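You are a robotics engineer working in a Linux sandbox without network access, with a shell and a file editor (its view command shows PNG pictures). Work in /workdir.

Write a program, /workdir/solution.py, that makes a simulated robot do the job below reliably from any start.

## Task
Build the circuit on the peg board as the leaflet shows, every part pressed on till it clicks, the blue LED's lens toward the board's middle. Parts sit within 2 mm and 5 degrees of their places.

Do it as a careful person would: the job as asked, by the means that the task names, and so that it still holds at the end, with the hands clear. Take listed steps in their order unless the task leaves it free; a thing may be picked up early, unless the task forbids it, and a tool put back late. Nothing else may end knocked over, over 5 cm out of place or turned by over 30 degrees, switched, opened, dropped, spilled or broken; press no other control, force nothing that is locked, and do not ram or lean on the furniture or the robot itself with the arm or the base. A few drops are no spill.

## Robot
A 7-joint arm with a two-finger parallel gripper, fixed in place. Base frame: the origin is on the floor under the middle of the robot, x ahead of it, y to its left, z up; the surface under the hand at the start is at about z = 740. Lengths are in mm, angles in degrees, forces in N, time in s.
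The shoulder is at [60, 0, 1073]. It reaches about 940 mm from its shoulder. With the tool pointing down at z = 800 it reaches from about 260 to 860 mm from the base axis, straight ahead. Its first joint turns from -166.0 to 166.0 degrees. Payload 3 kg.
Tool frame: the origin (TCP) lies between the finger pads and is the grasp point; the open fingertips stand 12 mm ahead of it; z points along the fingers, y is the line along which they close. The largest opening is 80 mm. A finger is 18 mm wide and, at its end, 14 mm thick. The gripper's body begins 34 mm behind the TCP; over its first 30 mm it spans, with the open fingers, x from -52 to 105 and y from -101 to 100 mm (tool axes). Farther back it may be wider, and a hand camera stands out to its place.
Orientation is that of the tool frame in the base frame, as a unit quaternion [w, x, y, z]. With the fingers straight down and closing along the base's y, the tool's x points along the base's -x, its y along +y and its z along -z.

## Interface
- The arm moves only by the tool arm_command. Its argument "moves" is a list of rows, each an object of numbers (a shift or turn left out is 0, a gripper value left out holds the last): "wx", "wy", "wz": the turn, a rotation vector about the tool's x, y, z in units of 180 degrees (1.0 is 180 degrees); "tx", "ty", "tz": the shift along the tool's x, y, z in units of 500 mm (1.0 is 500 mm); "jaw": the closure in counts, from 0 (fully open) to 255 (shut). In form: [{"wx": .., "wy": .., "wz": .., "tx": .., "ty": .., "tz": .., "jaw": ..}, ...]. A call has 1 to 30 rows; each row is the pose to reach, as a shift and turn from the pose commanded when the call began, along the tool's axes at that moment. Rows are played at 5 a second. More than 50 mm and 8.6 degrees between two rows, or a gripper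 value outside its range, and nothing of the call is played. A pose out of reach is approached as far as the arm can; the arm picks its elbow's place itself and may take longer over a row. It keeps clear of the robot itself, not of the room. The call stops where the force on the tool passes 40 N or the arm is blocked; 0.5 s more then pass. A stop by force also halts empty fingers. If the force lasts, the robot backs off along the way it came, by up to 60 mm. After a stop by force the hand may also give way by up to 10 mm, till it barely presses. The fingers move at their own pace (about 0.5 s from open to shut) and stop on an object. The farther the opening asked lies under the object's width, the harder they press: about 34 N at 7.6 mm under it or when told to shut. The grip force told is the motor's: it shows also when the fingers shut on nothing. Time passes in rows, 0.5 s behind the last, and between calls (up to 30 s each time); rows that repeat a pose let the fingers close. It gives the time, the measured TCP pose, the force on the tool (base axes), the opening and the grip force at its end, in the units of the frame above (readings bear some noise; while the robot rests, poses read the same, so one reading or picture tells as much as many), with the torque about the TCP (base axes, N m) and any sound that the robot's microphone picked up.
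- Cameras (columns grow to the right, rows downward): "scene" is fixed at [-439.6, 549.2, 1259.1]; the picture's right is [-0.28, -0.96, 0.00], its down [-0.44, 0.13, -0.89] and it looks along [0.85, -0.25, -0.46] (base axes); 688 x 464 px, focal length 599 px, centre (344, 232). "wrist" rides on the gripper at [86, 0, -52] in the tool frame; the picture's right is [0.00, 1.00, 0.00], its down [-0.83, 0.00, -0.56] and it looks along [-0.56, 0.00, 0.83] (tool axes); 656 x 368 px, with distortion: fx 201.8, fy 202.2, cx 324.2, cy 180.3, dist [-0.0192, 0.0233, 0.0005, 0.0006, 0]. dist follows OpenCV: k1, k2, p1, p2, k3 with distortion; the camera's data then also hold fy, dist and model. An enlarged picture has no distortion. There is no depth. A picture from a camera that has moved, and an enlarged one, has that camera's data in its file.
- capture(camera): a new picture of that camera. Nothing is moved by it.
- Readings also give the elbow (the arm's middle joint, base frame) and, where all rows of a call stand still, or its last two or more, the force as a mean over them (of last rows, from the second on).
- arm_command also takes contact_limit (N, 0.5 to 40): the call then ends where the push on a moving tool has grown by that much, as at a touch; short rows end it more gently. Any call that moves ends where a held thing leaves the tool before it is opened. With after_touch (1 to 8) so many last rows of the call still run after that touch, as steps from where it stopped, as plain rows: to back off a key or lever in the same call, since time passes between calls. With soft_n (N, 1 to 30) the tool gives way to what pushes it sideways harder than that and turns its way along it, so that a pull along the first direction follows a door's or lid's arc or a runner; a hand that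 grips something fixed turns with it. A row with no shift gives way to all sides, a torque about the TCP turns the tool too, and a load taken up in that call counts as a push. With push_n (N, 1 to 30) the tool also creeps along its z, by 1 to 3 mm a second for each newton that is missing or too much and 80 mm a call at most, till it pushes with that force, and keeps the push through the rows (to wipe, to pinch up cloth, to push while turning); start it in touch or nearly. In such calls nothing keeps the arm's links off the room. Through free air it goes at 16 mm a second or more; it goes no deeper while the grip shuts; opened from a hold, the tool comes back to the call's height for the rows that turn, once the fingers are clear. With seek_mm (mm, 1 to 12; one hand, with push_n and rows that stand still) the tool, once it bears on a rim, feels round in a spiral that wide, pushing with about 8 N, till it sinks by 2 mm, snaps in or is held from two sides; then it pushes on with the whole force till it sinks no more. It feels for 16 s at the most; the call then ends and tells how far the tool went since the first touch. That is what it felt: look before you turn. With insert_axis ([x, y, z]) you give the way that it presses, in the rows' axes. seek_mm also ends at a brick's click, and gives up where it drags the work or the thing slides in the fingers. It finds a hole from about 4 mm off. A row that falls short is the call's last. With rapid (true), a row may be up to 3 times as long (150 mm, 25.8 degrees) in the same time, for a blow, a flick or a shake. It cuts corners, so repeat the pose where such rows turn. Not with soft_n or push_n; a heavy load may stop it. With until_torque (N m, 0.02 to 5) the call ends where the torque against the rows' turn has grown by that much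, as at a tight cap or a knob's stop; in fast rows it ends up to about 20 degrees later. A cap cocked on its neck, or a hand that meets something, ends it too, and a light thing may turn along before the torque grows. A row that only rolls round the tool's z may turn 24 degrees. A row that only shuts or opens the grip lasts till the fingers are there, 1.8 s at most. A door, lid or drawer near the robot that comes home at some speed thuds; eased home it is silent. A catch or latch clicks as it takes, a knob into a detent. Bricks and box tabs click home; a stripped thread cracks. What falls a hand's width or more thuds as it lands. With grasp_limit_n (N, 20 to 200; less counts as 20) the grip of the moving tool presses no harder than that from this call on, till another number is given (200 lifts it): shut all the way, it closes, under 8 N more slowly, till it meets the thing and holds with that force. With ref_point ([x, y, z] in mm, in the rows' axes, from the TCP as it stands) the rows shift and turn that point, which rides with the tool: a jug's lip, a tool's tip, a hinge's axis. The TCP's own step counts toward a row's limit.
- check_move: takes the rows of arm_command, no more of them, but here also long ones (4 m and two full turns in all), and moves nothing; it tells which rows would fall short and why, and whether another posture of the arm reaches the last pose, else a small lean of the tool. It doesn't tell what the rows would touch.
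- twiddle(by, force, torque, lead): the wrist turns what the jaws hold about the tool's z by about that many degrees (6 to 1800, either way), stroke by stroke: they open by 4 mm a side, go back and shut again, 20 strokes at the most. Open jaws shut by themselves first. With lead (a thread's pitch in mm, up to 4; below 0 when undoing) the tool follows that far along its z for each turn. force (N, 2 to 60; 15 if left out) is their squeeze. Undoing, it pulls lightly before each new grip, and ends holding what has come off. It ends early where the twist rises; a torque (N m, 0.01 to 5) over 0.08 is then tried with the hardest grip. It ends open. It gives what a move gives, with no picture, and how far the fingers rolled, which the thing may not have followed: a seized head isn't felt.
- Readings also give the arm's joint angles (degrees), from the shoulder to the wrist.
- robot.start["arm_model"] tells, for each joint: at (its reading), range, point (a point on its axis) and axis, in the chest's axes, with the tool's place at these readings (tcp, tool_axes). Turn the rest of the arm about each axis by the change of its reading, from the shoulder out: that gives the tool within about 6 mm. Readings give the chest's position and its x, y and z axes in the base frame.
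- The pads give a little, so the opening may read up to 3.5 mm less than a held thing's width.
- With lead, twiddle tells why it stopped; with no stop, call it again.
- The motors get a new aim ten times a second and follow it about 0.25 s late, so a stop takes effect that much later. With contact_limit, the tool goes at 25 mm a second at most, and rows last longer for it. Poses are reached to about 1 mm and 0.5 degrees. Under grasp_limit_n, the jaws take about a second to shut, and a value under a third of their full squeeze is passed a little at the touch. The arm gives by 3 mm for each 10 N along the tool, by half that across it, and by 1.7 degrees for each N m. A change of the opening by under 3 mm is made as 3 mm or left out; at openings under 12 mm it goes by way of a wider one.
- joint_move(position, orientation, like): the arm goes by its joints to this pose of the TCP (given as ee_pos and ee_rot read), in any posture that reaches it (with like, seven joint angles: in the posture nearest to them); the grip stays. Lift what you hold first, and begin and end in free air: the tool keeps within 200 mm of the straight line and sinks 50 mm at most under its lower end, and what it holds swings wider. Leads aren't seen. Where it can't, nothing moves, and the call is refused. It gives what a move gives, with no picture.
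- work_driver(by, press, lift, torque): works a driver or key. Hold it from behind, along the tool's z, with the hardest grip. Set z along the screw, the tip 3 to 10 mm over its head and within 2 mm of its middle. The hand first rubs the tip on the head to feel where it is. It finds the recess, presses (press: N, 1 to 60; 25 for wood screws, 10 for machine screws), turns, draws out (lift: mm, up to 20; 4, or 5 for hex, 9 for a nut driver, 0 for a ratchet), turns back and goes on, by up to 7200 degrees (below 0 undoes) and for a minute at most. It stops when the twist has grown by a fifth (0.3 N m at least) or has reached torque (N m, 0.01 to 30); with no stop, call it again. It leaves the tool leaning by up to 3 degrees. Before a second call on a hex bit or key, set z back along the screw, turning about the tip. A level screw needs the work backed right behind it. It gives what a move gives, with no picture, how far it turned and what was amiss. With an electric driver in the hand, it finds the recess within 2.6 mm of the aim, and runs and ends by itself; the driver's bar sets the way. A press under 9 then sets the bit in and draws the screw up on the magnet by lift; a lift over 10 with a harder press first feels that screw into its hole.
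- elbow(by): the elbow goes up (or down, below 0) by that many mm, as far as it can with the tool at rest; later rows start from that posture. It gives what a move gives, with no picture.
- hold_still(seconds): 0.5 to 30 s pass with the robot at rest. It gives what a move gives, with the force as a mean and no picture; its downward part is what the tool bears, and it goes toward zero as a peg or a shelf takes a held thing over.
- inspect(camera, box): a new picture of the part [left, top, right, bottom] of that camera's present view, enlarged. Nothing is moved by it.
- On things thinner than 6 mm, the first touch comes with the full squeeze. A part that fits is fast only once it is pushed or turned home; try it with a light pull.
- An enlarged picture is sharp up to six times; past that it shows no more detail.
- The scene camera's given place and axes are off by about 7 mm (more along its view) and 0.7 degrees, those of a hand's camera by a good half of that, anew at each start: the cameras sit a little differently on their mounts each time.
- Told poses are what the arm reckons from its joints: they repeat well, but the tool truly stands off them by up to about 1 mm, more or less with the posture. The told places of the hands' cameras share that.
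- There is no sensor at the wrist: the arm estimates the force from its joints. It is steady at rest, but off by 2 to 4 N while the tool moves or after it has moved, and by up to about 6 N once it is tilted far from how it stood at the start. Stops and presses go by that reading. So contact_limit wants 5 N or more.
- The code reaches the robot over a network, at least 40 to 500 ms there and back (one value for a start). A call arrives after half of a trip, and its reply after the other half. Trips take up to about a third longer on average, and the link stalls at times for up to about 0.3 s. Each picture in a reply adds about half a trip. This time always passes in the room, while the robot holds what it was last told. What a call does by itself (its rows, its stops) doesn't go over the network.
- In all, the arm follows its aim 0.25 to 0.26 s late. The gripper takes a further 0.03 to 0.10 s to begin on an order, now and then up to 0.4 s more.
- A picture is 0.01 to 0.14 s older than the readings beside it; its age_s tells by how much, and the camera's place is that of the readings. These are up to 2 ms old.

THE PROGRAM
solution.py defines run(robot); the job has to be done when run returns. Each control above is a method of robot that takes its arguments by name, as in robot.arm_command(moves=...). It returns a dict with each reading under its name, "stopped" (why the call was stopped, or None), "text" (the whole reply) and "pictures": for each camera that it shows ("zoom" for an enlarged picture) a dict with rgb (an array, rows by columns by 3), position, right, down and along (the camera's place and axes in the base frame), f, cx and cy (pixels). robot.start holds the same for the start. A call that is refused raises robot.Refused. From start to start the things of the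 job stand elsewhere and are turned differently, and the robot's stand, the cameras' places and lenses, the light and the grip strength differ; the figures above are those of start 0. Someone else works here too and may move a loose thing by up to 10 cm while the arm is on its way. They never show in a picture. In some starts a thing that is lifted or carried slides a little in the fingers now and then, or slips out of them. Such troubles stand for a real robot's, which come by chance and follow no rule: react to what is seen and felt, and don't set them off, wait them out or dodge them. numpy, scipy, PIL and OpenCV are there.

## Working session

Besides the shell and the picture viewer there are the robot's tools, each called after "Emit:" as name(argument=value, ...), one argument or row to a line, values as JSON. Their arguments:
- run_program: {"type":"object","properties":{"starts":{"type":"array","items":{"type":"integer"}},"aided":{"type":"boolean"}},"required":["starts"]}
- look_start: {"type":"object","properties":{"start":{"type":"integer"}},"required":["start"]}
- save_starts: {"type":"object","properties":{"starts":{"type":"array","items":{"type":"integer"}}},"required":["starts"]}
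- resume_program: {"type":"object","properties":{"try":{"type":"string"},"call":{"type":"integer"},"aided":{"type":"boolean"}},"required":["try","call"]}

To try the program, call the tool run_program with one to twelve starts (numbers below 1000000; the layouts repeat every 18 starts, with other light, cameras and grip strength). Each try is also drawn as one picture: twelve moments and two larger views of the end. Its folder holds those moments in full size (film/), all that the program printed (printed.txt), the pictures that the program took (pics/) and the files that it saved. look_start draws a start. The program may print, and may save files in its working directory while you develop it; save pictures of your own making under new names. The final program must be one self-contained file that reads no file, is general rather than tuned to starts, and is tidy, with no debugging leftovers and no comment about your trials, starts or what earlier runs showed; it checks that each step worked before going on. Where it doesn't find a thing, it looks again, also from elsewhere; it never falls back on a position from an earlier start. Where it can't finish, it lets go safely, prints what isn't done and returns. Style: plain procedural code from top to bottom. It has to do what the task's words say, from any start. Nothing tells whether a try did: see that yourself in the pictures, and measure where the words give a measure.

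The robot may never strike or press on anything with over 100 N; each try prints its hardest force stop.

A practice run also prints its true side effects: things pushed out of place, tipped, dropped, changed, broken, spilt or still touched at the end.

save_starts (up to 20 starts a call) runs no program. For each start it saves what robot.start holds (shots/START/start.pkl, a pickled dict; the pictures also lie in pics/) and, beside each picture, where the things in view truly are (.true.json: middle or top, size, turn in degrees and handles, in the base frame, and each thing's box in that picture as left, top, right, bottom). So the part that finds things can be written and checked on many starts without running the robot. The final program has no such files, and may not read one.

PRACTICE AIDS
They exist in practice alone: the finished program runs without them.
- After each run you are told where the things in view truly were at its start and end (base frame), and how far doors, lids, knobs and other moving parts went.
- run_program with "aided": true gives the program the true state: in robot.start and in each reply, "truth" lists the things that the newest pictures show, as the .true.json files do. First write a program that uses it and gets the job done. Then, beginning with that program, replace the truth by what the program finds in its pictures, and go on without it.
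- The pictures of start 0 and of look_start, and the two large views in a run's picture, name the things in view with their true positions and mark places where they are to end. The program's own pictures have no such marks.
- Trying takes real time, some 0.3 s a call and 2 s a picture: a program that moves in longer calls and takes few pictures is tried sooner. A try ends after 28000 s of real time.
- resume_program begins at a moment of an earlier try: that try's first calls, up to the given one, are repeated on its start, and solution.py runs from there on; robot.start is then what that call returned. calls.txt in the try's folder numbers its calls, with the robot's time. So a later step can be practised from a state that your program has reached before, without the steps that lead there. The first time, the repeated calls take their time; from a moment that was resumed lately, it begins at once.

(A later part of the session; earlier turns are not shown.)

View /workdir/view/sc0.png

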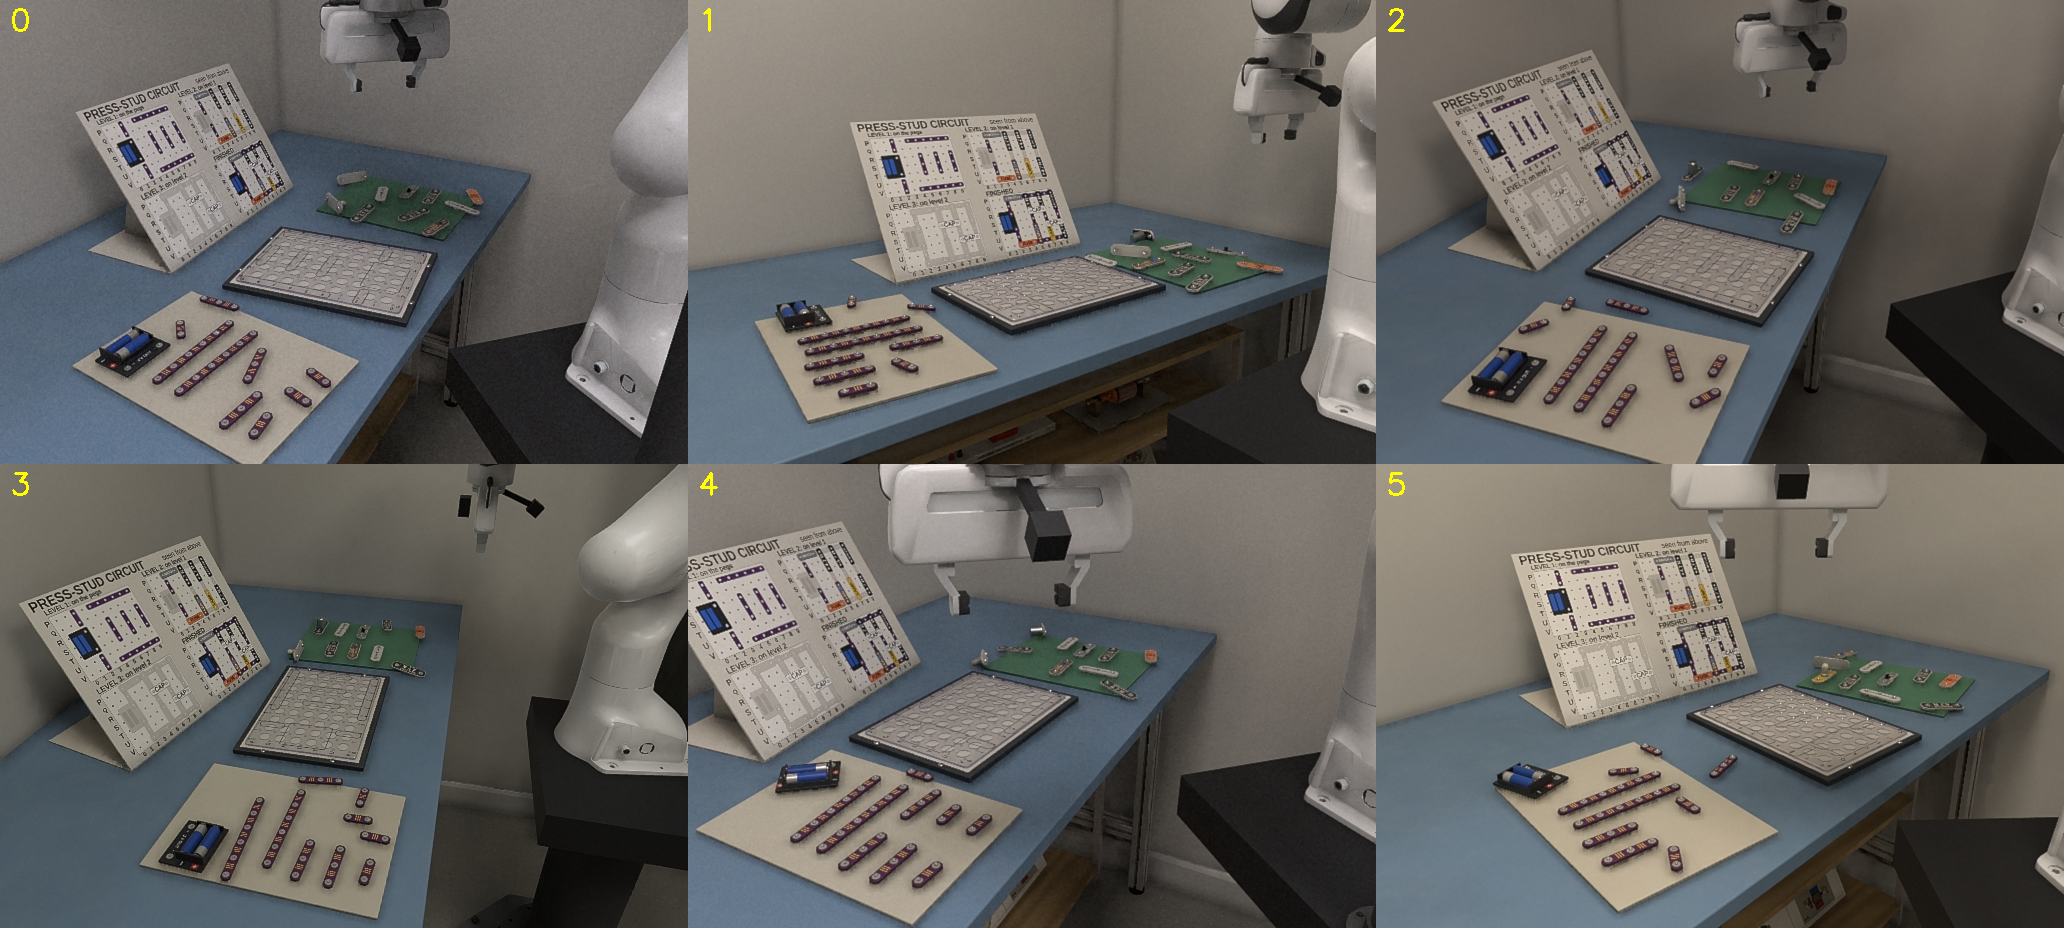

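View /workdir/view/sc1.png

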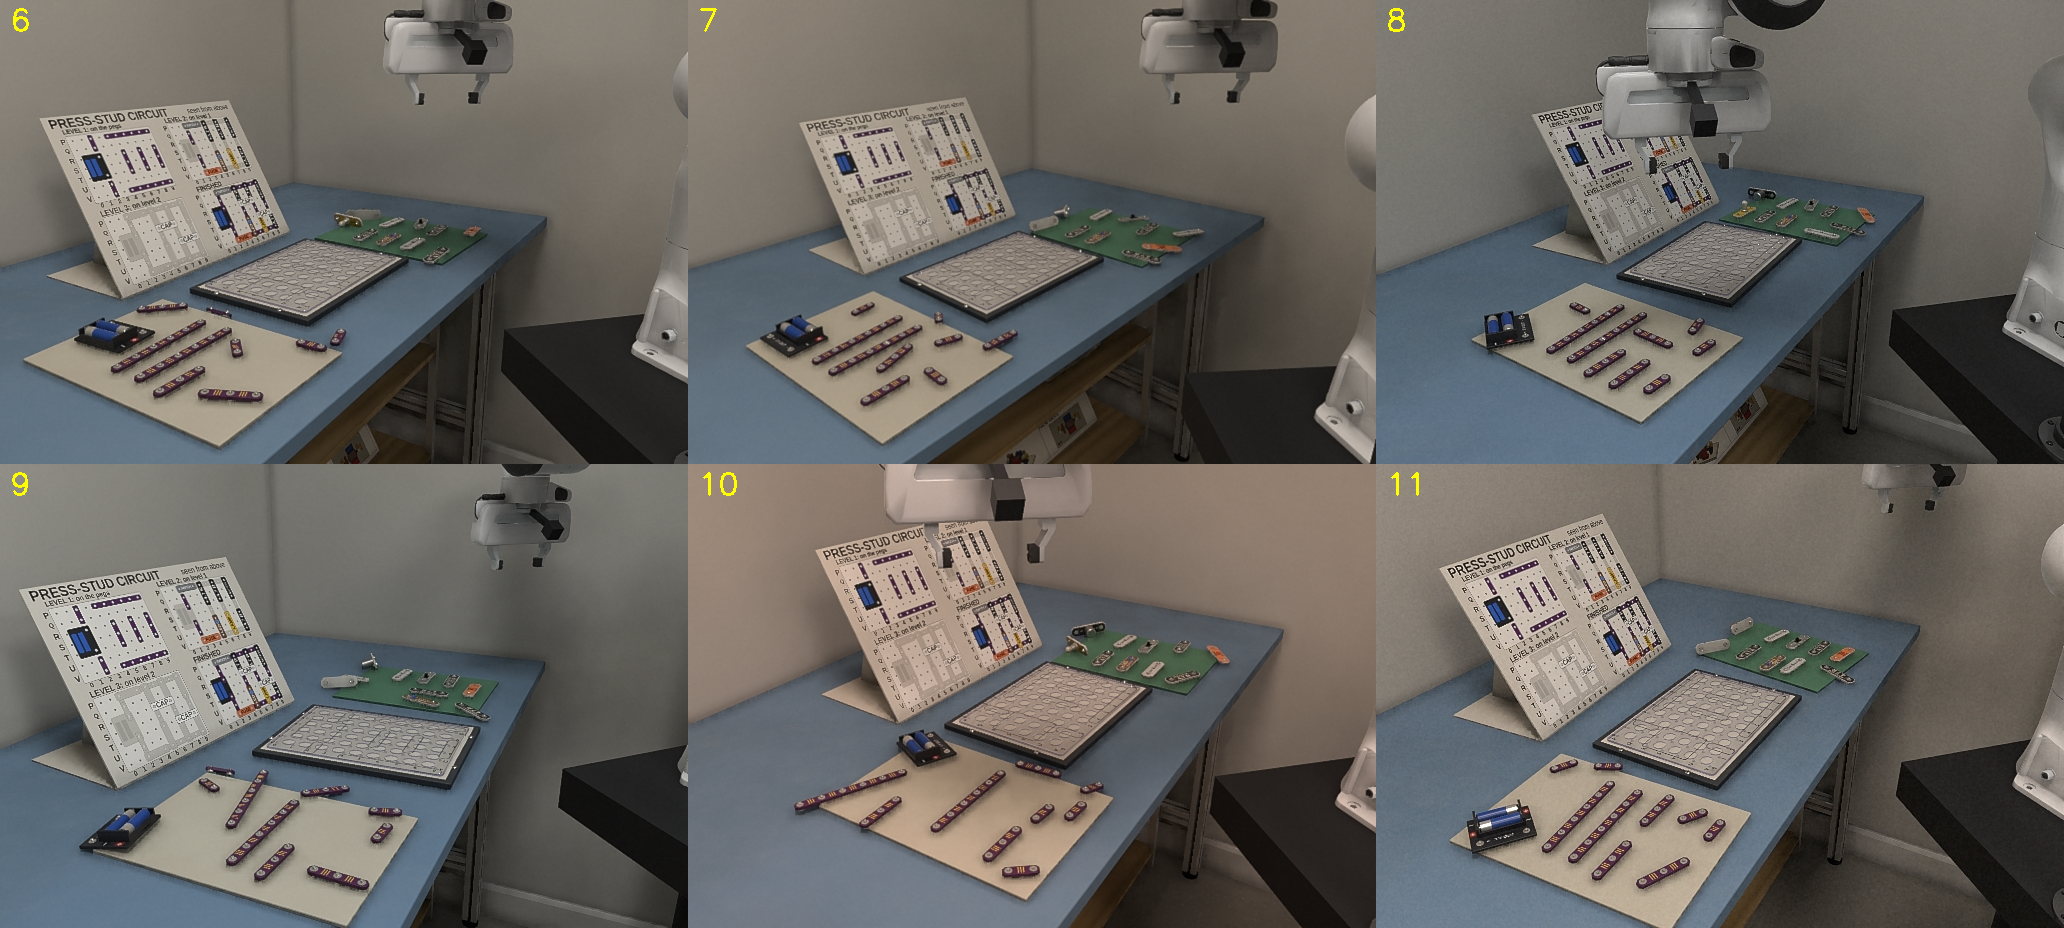

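View /workdir/view/sc2.png

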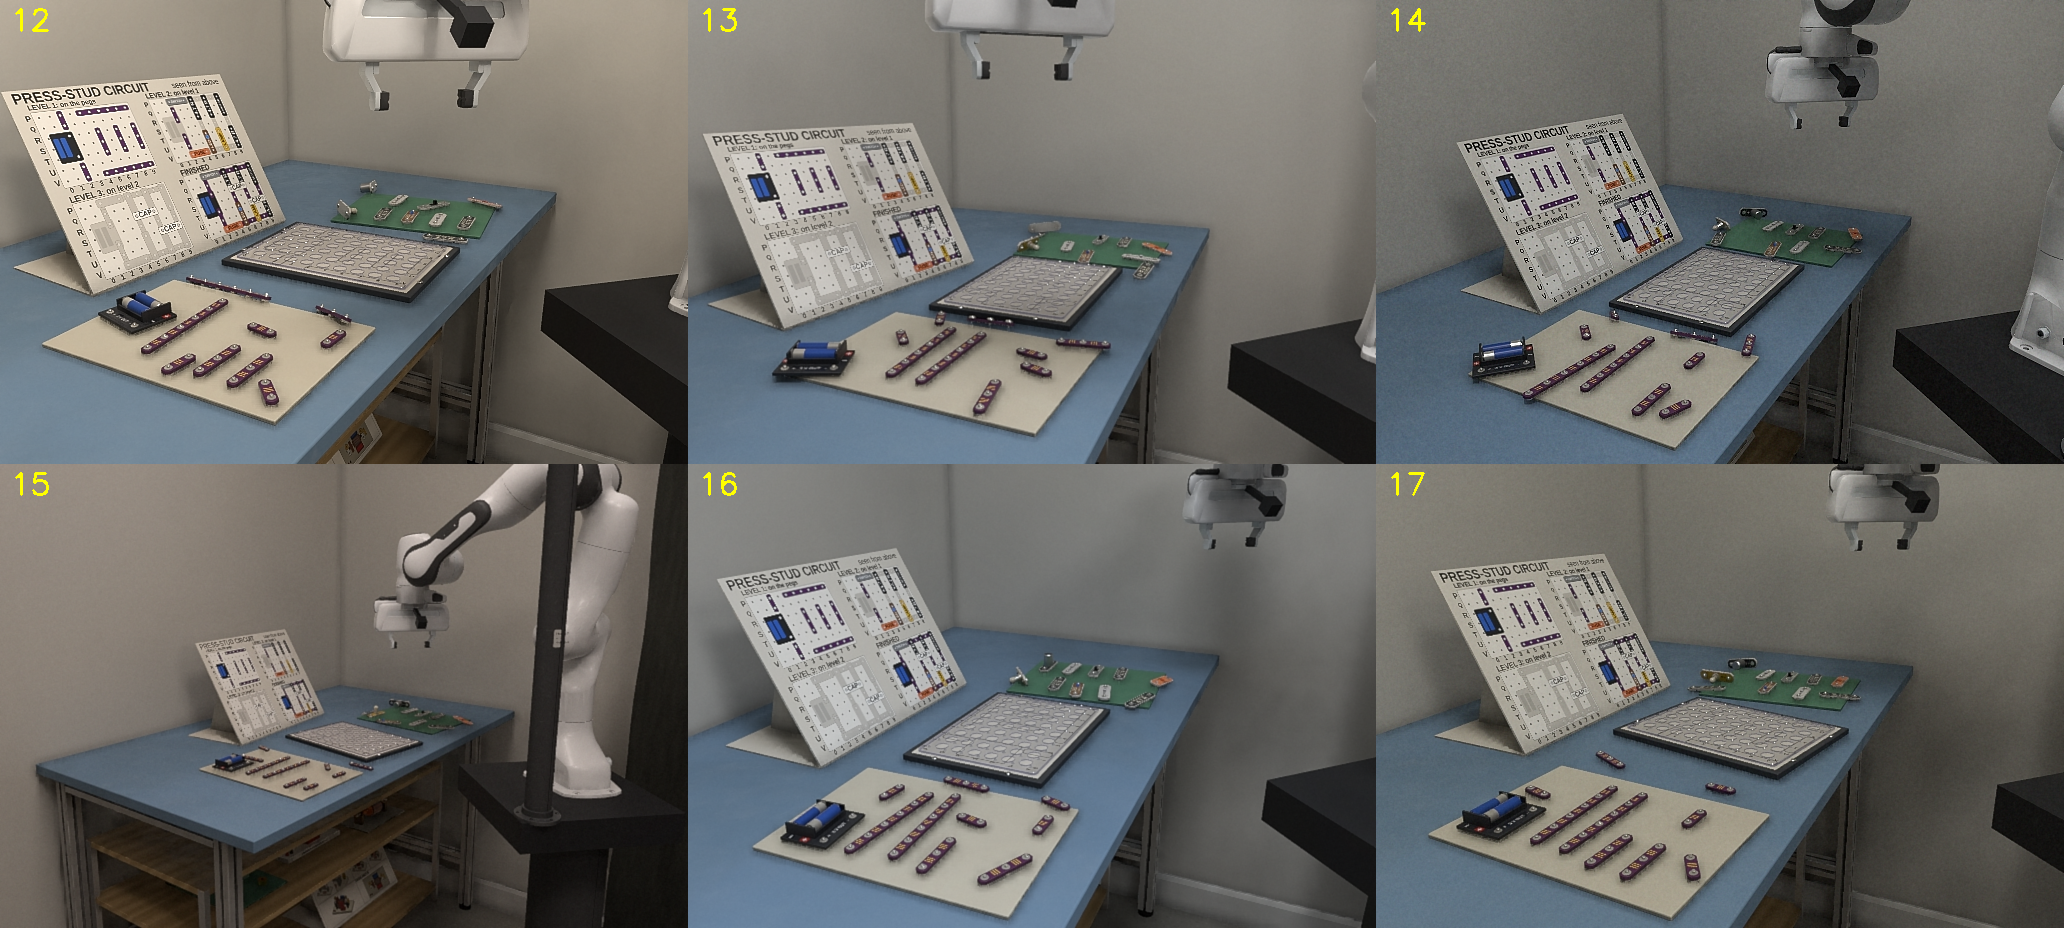

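```bash
cd /workdir; cat > base.py <<'EOF'
import numpy as np, cv2, pickle, time, json
from scipy.spatial.transform import Rotation as Rot

def quat_R(q):
    return Rot.from_quat([q[1], q[2], q[3], q[0]]).as_matrix()
def R_quat(R):
    x, y, z, w = Rot.from_matrix(R).as_quat()
    return [float(w), float(x), float(y), float(z)]
def down_R(yaw, pitch=0.0):
    """tool pointing down; yaw 0 = start pose (tool x along -x)."""
    return Rot.from_euler('z', yaw, degrees=True).as_matrix() @ np.diag([-1., 1., -1.]) @ Rot.from_euler('y', pitch, degrees=True).as_matrix()
S = {}
def init(robot):
    S['robot'] = robot
    S['p'] = np.array(robot.start['ee_pos'], float)
    S['R'] = quat_R(robot.start['ee_rot'])
    S['last'] = robot.start
def rows_to(p, R, jaw=None, step=45., astep=8., hold=0):
    p0, R0 = S['p'], S['R']
    d = R0.T @ (np.asarray(p, float) - p0)
    w = Rot.from_matrix(R0.T @ R).as_rotvec(degrees=True)
    n = max(1, int(np.ceil(max(np.linalg.norm(d) / step, np.linalg.norm(w) / astep))))
    rows = []
    for i in list(range(1, n + 1)) + [n] * hold:
        f = i / n
        r = dict(tx=d[0]*f/500, ty=d[1]*f/500, tz=d[2]*f/500, wx=w[0]*f/180, wy=w[1]*f/180, wz=w[2]*f/180)
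        r = {k: float(v) for k, v in r.items()}
        if jaw is not None: r['jaw'] = jaw
        rows.append(r)
    return rows
def go(p, R=None, jaw=None, step=45., astep=8., hold=0, **kw):
    R = S['R'] if R is None else R
    rows = rows_to(p, R, jaw, step, astep, hold)
    if len(rows) > 30:
        w = Rot.from_matrix(S['R'].T @ R).as_rotvec()
        go((S['p'] + p) / 2, S['R'] @ Rot.from_rotvec(w / 2).as_matrix(), jaw, step, astep)
        return go(p, R, jaw, step, astep, hold, **kw)
    r = S['robot'].arm_command(moves=rows, **kw)
    S['last'] = r
    if r['stopped'] or 'push_n' in kw or 'soft_n' in kw:
        S['p'] = np.array(r['ee_pos'], float); S['R'] = quat_R(r['ee_rot'])
    else:
        S['p'] = np.array(p, float); S['R'] = R
    return r
def save(name, obj):
    pickle.dump(obj, open(name + '.pkl', 'wb'))
EOF
cat base.py > solution.py; cat >> solution.py <<'EOF'

def run(robot):
    init(robot)
    r = robot.inspect(camera='scene', box=[70, 50, 310, 280])
    print(r['text'])
    print({k:(v if k!='rgb' else v.shape) for k,v in r['pictures']['zoom'].items()})
    r = robot.inspect(camera='scene', box=[310, 160, 490, 250])
    r = go([430, 330, 1000], down_R(45))
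    print(r['text'], r['pictures'].keys(), r.keys())
    r = robot.capture(camera='wrist')
    print(r['text'])
    r = robot.inspect(camera='wrist', box=[200, 0, 456, 200])
    print({k:(v if k!='rgb' else v.shape) for k,v in r['pictures']['zoom'].items()})
    print(r.get('truth'))
    # face the leaflet
    r = go([420, 420, 1000], down_R(45, -25))
    print(r['text'])
    r = robot.capture(camera='wrist')
    r = go([420, 320, 950], down_R(45, 30))
    print(r['text'])
    r = robot.capture(camera='wrist')
    r = go([600, 80, 900], down_R(20, 30))
    print(r['text'])
    r = robot.capture(camera='wrist')
    print([t['name'] for t in r.get('truth')['things']] if isinstance(r.get('truth'), dict) else r.get('truth'))
EOF
```

```text
(no output)
```

Emit:
run_program(
  starts=[0],
  aided=true,
)

```text
start 0: the program ran to its end; ended at 14 s after 11 calls; force stops 0; side effects: none; picture: runs/003_start0/film.png
truly, at the start (base frame, mm): peg board middle [408.0, 313.0, 750.0], turned 54.0 degrees; battery block middle [268.0, 640.0, 757.0], turned -47.0 degrees; six-stud link middle [249.0, 557.0, 751.0], turned -47.0 degrees; six-stud link middle [217.0, 529.0, 751.0], turned -49.0 degrees; three-stud link middle [356.0, 514.0, 751.0], turned -131.0 degrees; three-stud link middle [195.0, 484.0, 751.0], turned 152.0 degrees; three-stud link middle [117.0, 513.0, 751.0], turned -50.0 degrees; two-stud link middle [147.0, 409.0, 751.0], turned -154.0 degrees; two-stud link middle [85.0, 495.0, 751.0], turned 140.0 degrees; two-stud link middle [120.0, 443.0, 751.0], turned 32.0 degrees; two-stud link middle [304.0, 575.0, 751.0], turned -1.0 degrees; slide switch module middle [675.0, 68.0, 751.0], turned -44.0 degrees; fuse module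 middle [617.0, -61.0, 748.0], turned -13.0 degrees; resistor module middle [565.0, 103.0, 751.0], turned -68.0 degrees; resistor module middle [637.0, 31.0, 751.0], turned -41.0 degrees; resistor module middle [604.0, 198.0, 749.0], turned -46.0 degrees
truly, at the end (base frame, mm): peg board middle [408.0, 313.0, 750.0], turned 54.0 degrees; battery block middle [268.0, 640.0, 757.0], turned -47.0 degrees; six-stud link middle [249.0, 557.0, 751.0], turned -47.0 degrees; six-stud link middle [217.0, 529.0, 751.0], turned -49.0 degrees; three-stud link middle [356.0, 514.0, 751.0], turned -131.0 degrees; three-stud link middle [195.0, 484.0, 751.0], turned 152.0 degrees; three-stud link middle [117.0, 513.0, 751.0], turned -50.0 degrees; two-stud link middle [147.0, 409.0, 751.0], turned -154.0 degrees; two-stud link middle [85.0, 495.0, 751.0], turned 140.0 degrees; two-stud link middle [120.0, 443.0, 751.0], turned 32.0 degrees; two-stud link middle [304.0, 575.0, 751.0], turned -1.0 degrees; slide switch module middle [675.0, 68.0, 751.0], turned -44.0 degrees; fuse module middle [617.0, -61.0, 748.0], turned -13.0 degrees; resistor module middle [565.0, 103.0, 751.0], turned -68.0 degrees; resistor module middle [637.0, 31.0, 751.0], turned -41.0 degrees; resistor module middle [604.0, 198.0, 749.0], turned -46.0 degrees
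.6]
elbow: [279.0, 57.9, 1308.2]
joints allow a turn about the tool's z of: [160.0, -210.0]
chest position: [0.0, -0.1, 1073.0]
chest axes: [[1.0, -0.0001, 0.0], [0.0001, 1.0, 0.0], [0.0, 0.0, 1.0]]
[{'name': 'peg board', 'centre': [408.0, 313.0, 750.0], 'size': [310.0, 226.0, 20.0], 'yaw': 54.0, 'tilt': 0, 'foot_top_z': [740.0, 759.0]}, {'name': 'battery block', 'centre': [268.0, 640.0, 757.0], 'size': [78.0, 63.0, 21.0], 'yaw': -47.0, 'tilt': 0, 'foot_top_z': [746.0, 767.0]}, {'name': 'six-stud link', 'centre': [249.0, 557.0, 751.0], 'size': [154.0, 13.0, 10.0], 'yaw': -47.0, 'tilt': 0, 'foot_top_z': [746.0, 756.0]}, {'name': 'six-stud link', 'centre': [217.0, 529.0, 751.0], 'size': [154.0, 13.0, 10.0], 'yaw': -49.0, 'tilt': 0, 'foot_top_z': [746.0, 756.0]}, {'name': 'three-stud link', 'centre': [356.0, 514.0, 751.0], 'size': [70.0, 13.0, 10.0], 'yaw': -131.0, 'tilt': 0, 'foot_top_z': [746.0, 756.0]}, {'name': 'three-stud link', 'centre': [195.0, 484.0, 751.0], 'size': [70.0, 13.0, 10.0], 'yaw': 152.0, 'tilt': 0, 'foot_top_z': [746.0, 756.0]}, {'name': 'three-stud link', 'centre': [117.0, 513.0, 751.0], 'size': [70.0, 13.0, 10.0], 'yaw': -50.0, 'tilt': 0, 'foot_top_z': [746.0, 756.0]}, {'name': 'two-stud link', 'centre': [147.0, 409.0, 751.0], 'size': [42.0, 13.0, 10.0], 'yaw': -154.0, 'tilt': 0, 'foot_top_z': [746.0, 756.0]}, {'name': 'two-stud link', 'centre': [85.0, 495.0, 751.0], 'size': [42.0, 13.0, 10.0], 'yaw': 140.0, 'tilt': 0, 'foot_top_z': [746.0, 756.0]}, {'name': 'two-stud link', 'centre': [120.0, 443.0, 751.0], 'size': [42.0, 13.0, 10.0], 'yaw': 32.0, 'tilt': 0, 'foot_top_z': [746.0, 756.0]}, {'name': 'two-stud link', 'centre': [304.0, 575.0, 751.0], 'size': [42.0, 13.0, 10.0], 'yaw': -1.0, 'tilt': 0, 'foot_top_z': [746.0, 756.0]}, {'name': 'slide switch module',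 'centre': [675.0, 68.0, 751.0], 'size': [78.0, 22.0, 10.0], 'yaw': -44.0, 'tilt': 0, 'foot_top_z': [746.0, 756.0]}, {'name': 'fuse module', 'centre': [617.0, -61.0, 748.0], 'size': [78.0, 22.0, 10.0], 'yaw': -13.0, 'tilt': 0, 'foot_top_z': [743.0, 753.0]}, {'name': 'resistor module', 'centre': [565.0, 103.0, 751.0], 'size': [78.0, 22.0, 10.0], 'yaw': -68.0, 'tilt': 0, 'foot_top_z': [746.0, 756.0]}, {'name': 'resistor module', 'centre': [637.0, 31.0, 751.0], 'size': [78.0, 22.0, 10.0], 'yaw': -41.0, 'tilt': 0, 'foot_top_z': [746.0, 756.0]}, {'name': 'resistor module', 'centre': [604.0, 198.0, 749.0], 'size': [78.0, 22.0, 10.0], 'yaw': -46.0, 'tilt': 4, 'foot_top_z': [742.0, 757.0]}]
```

```bash
cd /workdir; ls -R runs/003_start0; cut -c1-400 runs/003_start0/printed.txt; cat runs/003_start0/calls.txt
```

```text
runs/003_start0:
calls.txt
film
film.png
pics
printed.txt
solution.py

runs/003_start0/film:
00_0s.png
01_0s.png
02_7s.png
03_7s.png
04_7s.png
05_7s.png
06_13s.png
07_13s.png
08_13s.png
09_13s.png
10_14s.png
11_14s.png

runs/003_start0/pics:
000_scene.json
000_scene.png
000_wrist.json
000_wrist.png
001_zoom.json
001_zoom.png
002_zoom.json
002_zoom.png
004_wrist.json
004_wrist.png
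005_zoom.json
005_zoom.png
008_wrist.json
008_wrist.png
010_wrist.json
010_wrist.png
013_wrist.json
013_wrist.png
2.02 times; it has an f, cx and cy of its own
{'position': array([-439.6,  549.2, 1259.1]), 'right': array([-0.285 , -0.9585,  0.    ]), 'down': array([-0.4444,  0.1321, -0.8861]), 'along': array([ 0.8493, -0.2525, -0.4636]), 'f': 1207.9, 'cx': 654.7, 'cy': 367.2, 'age_s': 0.055, 'rgb': (464, 688, 3)}
time: 3.5
ee_pos: [430.0, 329.8, 999.4]
ee_rot: [-0.001, -0.384, 0.923, 0.0]
ft_force: [1.8, 1.0, 0.1]
torque: [-0.2, 0.15, 0.0]
opening: 80.1
gripper_force: 0.0
joint angles: [37.1, -3.6, 4.5, 134.2, 0.5, 49.5, -3.8]
elbow: [106.1, 43.1, 1394.0]
joints allow a turn about the tool's z of: [120.0, -200.0]
chest position: [0.0, -0.1, 1073.0]
chest axes: [[1.0, 0.0, 0.0], [0.0, 1.0, 0.0], [0.0, 0.0, 1.0]] dict_keys([]) dict_keys(['stopped', 'text', 'time', 'ee_pos', 'ee_rot', 'ft_force', 'torque', 'opening', 'gripper_force', 'joint angles', 'elbow', "joints allow a turn about the tool's z of", 'chest position', 'chest axes', 'truth', 'pictures'])
taken
{'position': array([ 369.6,  269.4, 1052.4]), 'right': array([-0.7075,  0.7067,  0.002 ]), 'down': array([0.5848, 0.5836, 0.5634]), 'along': array([ 0.3969,  0.3997, -0.8263]), 'f': 376.2, 'cx': 321.1, 'cy': 336.1, 'age_s': 0.045, 'rgb': (373, 656, 3)}
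[{'name': 'peg board', 'centre': [408.0, 313.0, 750.0], 'size': [310.0, 226.0, 20.0], 'yaw': 54.0, 'tilt': 0, 'foot_top_z': [740.0, 759.0]}, {'name': 'battery block', 'centre': [268.0, 640.0, 757.0], 'size': [78.0, 63.0, 21.0], 'yaw': -47.0, 'tilt': 0, 'foot_top_z': [746.0, 767.0]}, {'name': 'six-stud link', 'centre': [249.0, 557.0, 751.0], 'size': [154.0, 13.0, 10.0], 'yaw': -47.0, 'tilt': 0, 'fo
time: 6.7
ee_pos: [419.8, 420.3, 1000.2]
ee_rot: [0.199, -0.372, 0.903, 0.082]
ft_force: [0.1, -0.9, 1.8]
torque: [0.03, -0.15, -0.08]
opening: 80.1
gripper_force: 0.1
joint angles: [39.5, -1.3, 9.6, 141.0, -6.1, 15.6, 10.0]
elbow: [108.0, 58.1, 1391.0]
joints allow a turn about the tool's z of: [110.0, -210.0]
chest position: [0.0, -0.1, 1073.0]
chest axes: [[1.0, 0.0, 0.0], [0.0, 1.0, -0.0001], [0.0, 0.0001, 1.0]]
time: 9.8
ee_pos: [420.1, 319.5, 951.2]
ee_rot: [-0.24, -0.37, 0.892, -0.1]
ft_force: [-0.1, 2.1, -0.9]
torque: [-0.39, 0.1, 0.1]
opening: 80.1
gripper_force: 0.1
joint angles: [36.2, 15.1, 6.3, 114.8, -2.8, 80.3, -1.2]
elbow: [184.9, 103.1, 1356.8]
joints allow a turn about the tool's z of: [120.0, -210.0]
chest position: [-0.1, -0.2, 1073.0]
chest axes: [[1.0, 0.0, 0.0], [0.0, 1.0, 0.0], [0.0, 0.0, 1.0]]
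time: 12.9
ee_pos: [600.1, 80.3, 899.9]
ee_rot: [-0.256, -0.167, 0.951, -0.044]
ft_force: [0.2, 1.4, -1.4]
torque: [-0.32, 0.0, 0.12]
opening: 80.1
gripper_force: 0.1
joint angles: [18.3, 29.4, -9.3, 101.3, -0.8, 79.2, -10.6]
elbow: [279.0, 57.9, 1308.2]
joints allow a turn about the tool's z of: [160.0, -210.0]
chest position: [0.0, -0.1, 1073.0]
chest axes: [[1.0, -0.0001, 0.0], [0.0001, 1.0, 0.0], [0.0, 0.0, 1.0]]
[{'name': 'peg board', 'centre': [408.0, 313.0, 750.0], 'size': [310.0, 226.0, 20.0], 'yaw': 54.0, 'tilt': 0, 'foot_top_z': [740.0, 759.0]}, {'name': 'battery block', 'centre': [268.0, 640.0, 757.0], 'size': [78.0, 63.0, 21.0], 'yaw': -47.0, 'tilt': 0, 'foot_top_z': [746.0, 767.0]}, {'name': 'six-stud link', 'centre': [249.0, 557.0, 751.0], 'size': [154.0, 13.0, 10.0], 'yaw': -47.0, 'tilt': 0, 'fo
1 0.2 s inspect
2 0.9 s inspect
3 3.5 s arm_command
4 4.0 s capture
5 4.7 s inspect
6 6.7 s arm_command
7 7.2 s capture
8 9.8 s arm_command
9 10.3 s capture
10 12.9 s arm_command
11 13.3 s capture
```

View /workdir/runs/003_start0/film.png

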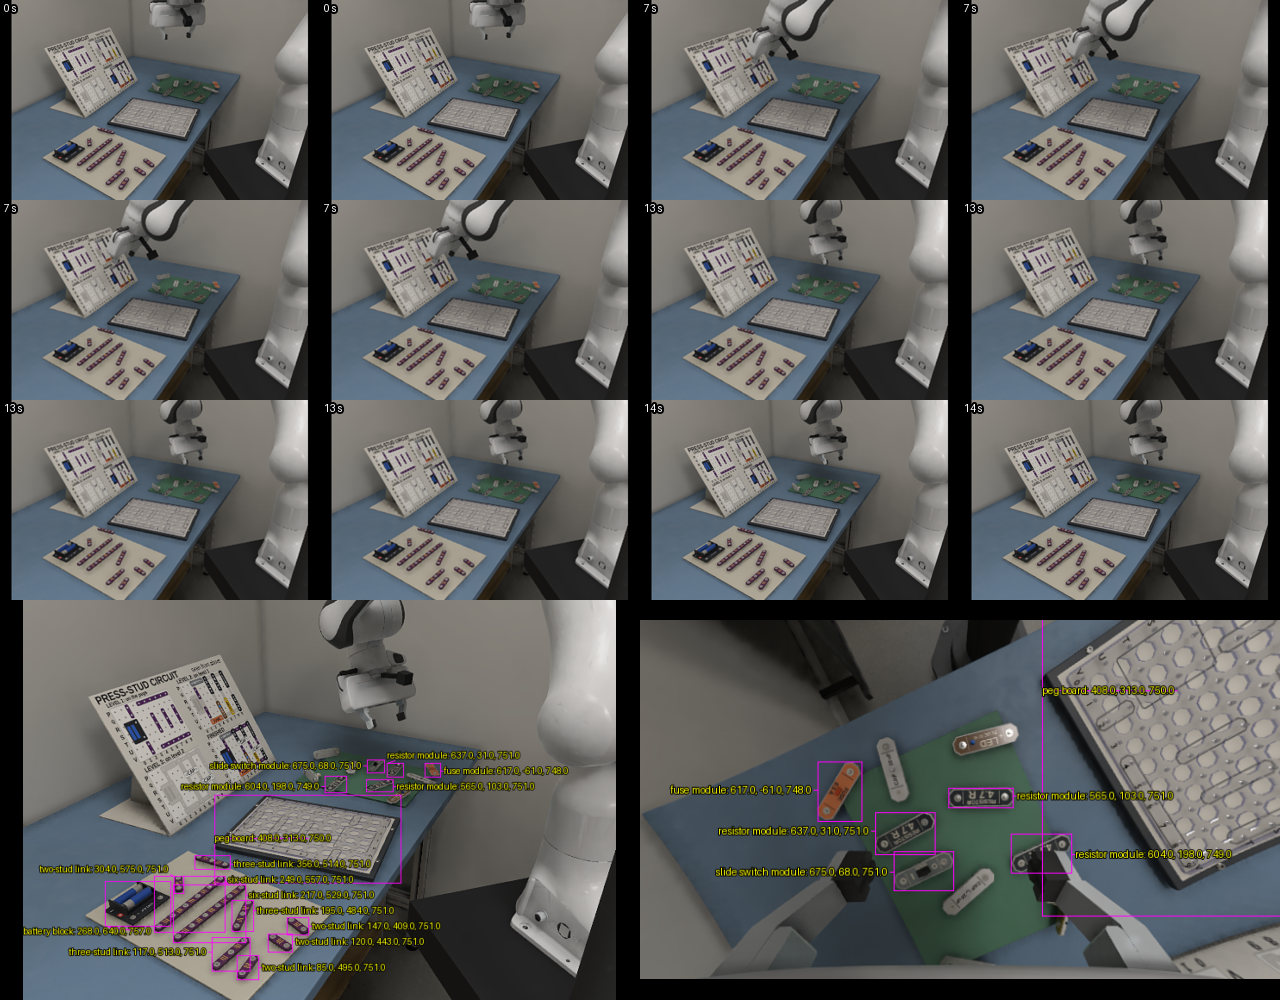

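View /workdir/runs/003_start0/pics/001_zoom.png

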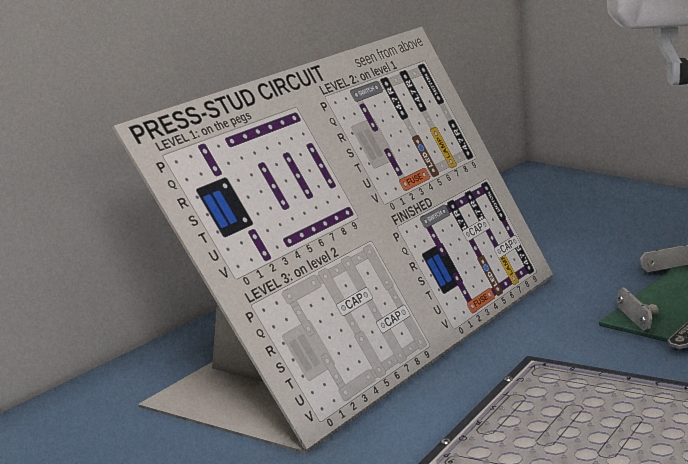

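View /workdir/runs/003_start0/pics/002_zoom.png

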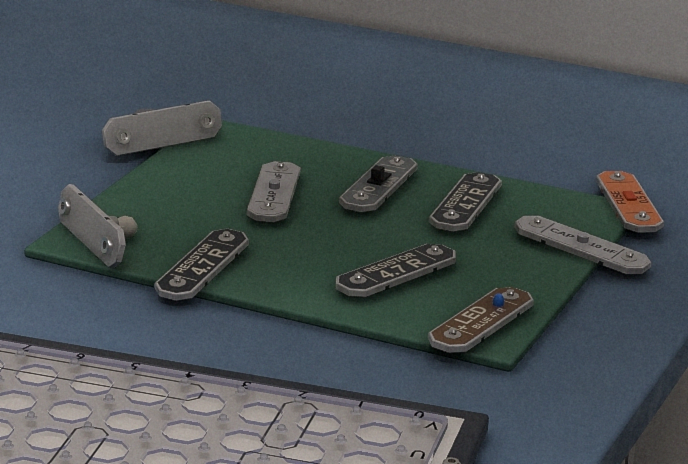

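View /workdir/runs/003_start0/pics/005_zoom.png

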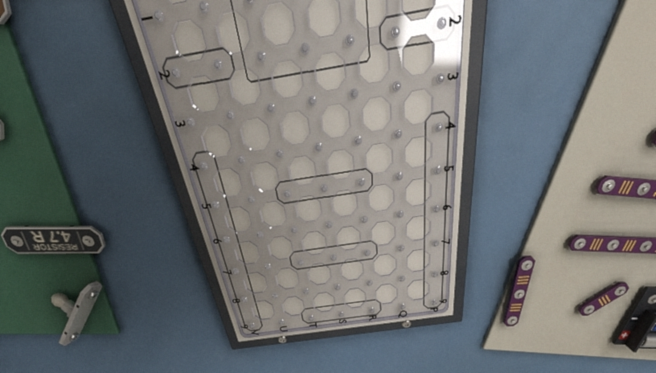

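View /workdir/runs/003_start0/pics/010_wrist.png

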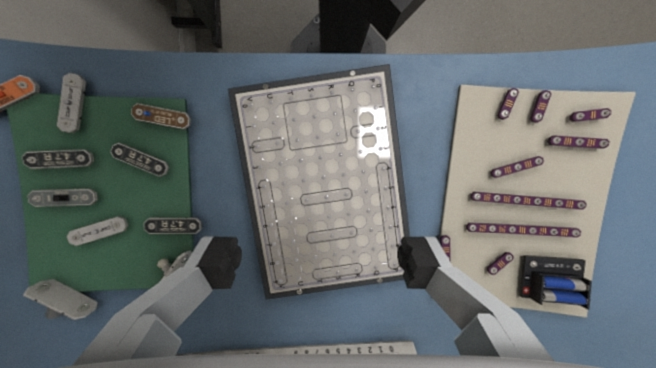

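```bash
cd /workdir; cat >> base.py <<'EOF'
def project(cam, P):
    P = np.atleast_2d(np.asarray(P, float)) - np.asarray(cam['position'])
    z = P @ np.asarray(cam['along']); x = P @ np.asarray(cam['right']) / z; y = P @ np.asarray(cam['down']) / z
    if 'dist' in cam and cam['dist'] is not None:
        k1, k2, p1, p2, k3 = cam['dist']; r2 = x*x + y*y; g = 1 + k1*r2 + k2*r2*r2 + k3*r2**3
        x, y = x*g + 2*p1*x*y + p2*(r2 + 2*x*x), y*g + p1*(r2 + 2*y*y) + 2*p2*x*y
    return np.stack([cam['cx'] + cam['f']*x, cam['cy'] + cam.get('fy', cam['f'])*y], -1)
def wrist_cam():
    st = S['robot'].start; c = dict(st['pictures']['wrist'])
    R0 = quat_R(st['ee_rot']); R = quat_R(S['last']['ee_rot']); T = R @ R0.T
    c['position'] = np.array(S['last']['ee_pos']) + T @ (c['position'] - np.array(st['ee_pos']))
    for k in ('right', 'down', 'along'): c[k] = T @ c[k]
    return c
def zoom(P, mag, camera='wrist'):
    c = wrist_cam() if camera == 'wrist' else S['robot'].start['pictures']['scene']
    h, w = c['rgb'].shape[:2]
    u, v = project(c, P)[0]
    bw, bh = w / mag, h / mag
    l = float(np.clip(u - bw/2, 0, w - bw)); t = float(np.clip(v - bh/2, 0, h - bh))
    r = S['robot'].inspect(camera=camera, box=[round(l), round(t), round(l + bw), round(t + bh)])
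    return r['pictures']['zoom']
EOF
cat base.py > solution.py; cat >> solution.py <<'EOF'

def run(robot):
    init(robot)
    for box in ([90,100,205,200],[175,70,265,160],[125,175,235,275],[205,140,295,230]):
        r = robot.inspect(camera='scene', box=box)
    for P in ([690,205,755],[735,100,755],[510,30,750],[675,68,750],[617,-61,750],[680,140,750]):
        zoom(P, 6, 'scene')
    r = go([440, 340, 900], down_R(54, 0))
    robot.capture(camera='wrist')
    zoom([408,313,755], 2)
    zoom([408,313,755], 6)
    r = go([640, 160, 880], down_R(45, 0))
    robot.capture(camera='wrist')
    zoom([680,210,755], 4)
    zoom([740,120,755], 4)
    r = go([268, 640, 880], down_R(45, 0))
    robot.capture(camera='wrist')
    zoom([268,640,755], 4)
    zoom([304,575,755], 6)
EOF
```

```text
(no output)
```

Emit:
run_program(
  starts=[0],
)

```text
start 0: the program ran to its end; ended at 23 s after 22 calls; force stops 0; side effects: none; picture: runs/004_start0/film.png
truly, at the start (base frame, mm): peg board middle [408.0, 313.0, 750.0], turned 54.0 degrees; battery block middle [268.0, 640.0, 757.0], turned -47.0 degrees; six-stud link middle [249.0, 557.0, 751.0], turned -47.0 degrees; six-stud link middle [217.0, 529.0, 751.0], turned -49.0 degrees; three-stud link middle [356.0, 514.0, 751.0], turned -131.0 degrees; three-stud link middle [195.0, 484.0, 751.0], turned 152.0 degrees; three-stud link middle [117.0, 513.0, 751.0], turned -50.0 degrees; two-stud link middle [147.0, 409.0, 751.0], turned -154.0 degrees; two-stud link middle [85.0, 495.0, 751.0], turned 140.0 degrees; two-stud link middle [120.0, 443.0, 751.0], turned 32.0 degrees; two-stud link middle [304.0, 575.0, 751.0], turned -1.0 degrees; slide switch module middle [675.0, 68.0,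 751.0], turned -44.0 degrees; fuse module middle [617.0, -61.0, 748.0], turned -13.0 degrees; resistor module middle [565.0, 103.0, 751.0], turned -68.0 degrees; resistor module middle [637.0, 31.0, 751.0], turned -41.0 degrees; resistor module middle [604.0, 198.0, 749.0], turned -46.0 degrees
truly, at the end (base frame, mm): peg board middle [408.0, 313.0, 750.0], turned 54.0 degrees; battery block middle [268.0, 640.0, 757.0], turned -47.0 degrees; six-stud link middle [249.0, 557.0, 751.0], turned -47.0 degrees; six-stud link middle [217.0, 529.0, 751.0], turned -49.0 degrees; three-stud link middle [356.0, 514.0, 751.0], turned -131.0 degrees; three-stud link middle [195.0, 484.0, 751.0], turned 152.0 degrees; three-stud link middle [117.0, 513.0, 751.0], turned -50.0 degrees; two-stud link middle [147.0, 409.0, 751.0], turned -154.0 degrees; two-stud link middle [85.0, 495.0, 751.0], turned 140.0 degrees; two-stud link middle [120.0, 443.0, 751.0], turned 32.0 degrees; two-stud link middle [304.0, 575.0, 751.0], turned -1.0 degrees; slide switch module middle [675.0, 68.0, 751.0], turned -44.0 degrees; fuse module middle [617.0, -61.0, 748.0], turned -13.0 degrees; resistor module middle [565.0, 103.0, 751.0], turned -68.0 degrees; resistor module middle [637.0, 31.0, 751.0], turned -41.0 degrees; resistor module middle [604.0, 198.0, 749.0], turned -46.0 degrees
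```

```bash
cd /workdir; cat > sheet.py <<'EOF'
import sys, cv2, numpy as np, os
def sheet(files, out, cols=2, size=None, label=True):
    ims=[cv2.imread(f) if isinstance(f,str) else f for f in files]
    if size: ims=[cv2.resize(i,(size,int(i.shape[0]*size/i.shape[1])),interpolation=cv2.INTER_AREA) for i in ims]
    h=max(i.shape[0] for i in ims); w=max(i.shape[1] for i in ims)
    rows=(len(ims)+cols-1)//cols
    o=np.zeros((rows*h,cols*w,3),np.uint8)
    for k,i in enumerate(ims):
        if i.ndim==2: i=cv2.cvtColor(i,cv2.COLOR_GRAY2BGR)
        o[k//cols*h:k//cols*h+i.shape[0],k%cols*w:k%cols*w+i.shape[1]]=i
        if label and isinstance(files[k],str): cv2.putText(o,os.path.basename(files[k])[:-4],(k%cols*w+4,k//cols*h+14),0,0.45,(0,255,255),1)
    cv2.imwrite(out,o)
if __name__=='__main__':
    sheet(sys.argv[4:],sys.argv[1],int(sys.argv[2]),int(sys.argv[3]) or None)
EOF
cd runs/004_start0/pics; ls *.png; python3 /workdir/sheet.py /workdir/view/a.png 2 0 $(ls *.png | sed -n 3,6p); python3 /workdir/sheet.py /workdir/view/b.png 3 0 $(ls *.png | sed -n 7,12p); python3 /workdir/sheet.py /workdir/view/c.png 3 0 $(ls *.png | sed -n 13,21p)
```

```text
000_scene.png
000_wrist.png
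001_zoom.png
002_zoom.png
003_zoom.png
004_zoom.png
005_zoom.png
006_zoom.png
007_zoom.png
008_zoom.png
010_zoom.png
011_zoom.png
013_wrist.png
014_zoom.png
016_zoom.png
018_wrist.png
019_zoom.png
020_zoom.png
023_wrist.png
024_zoom.png
026_zoom.png
```

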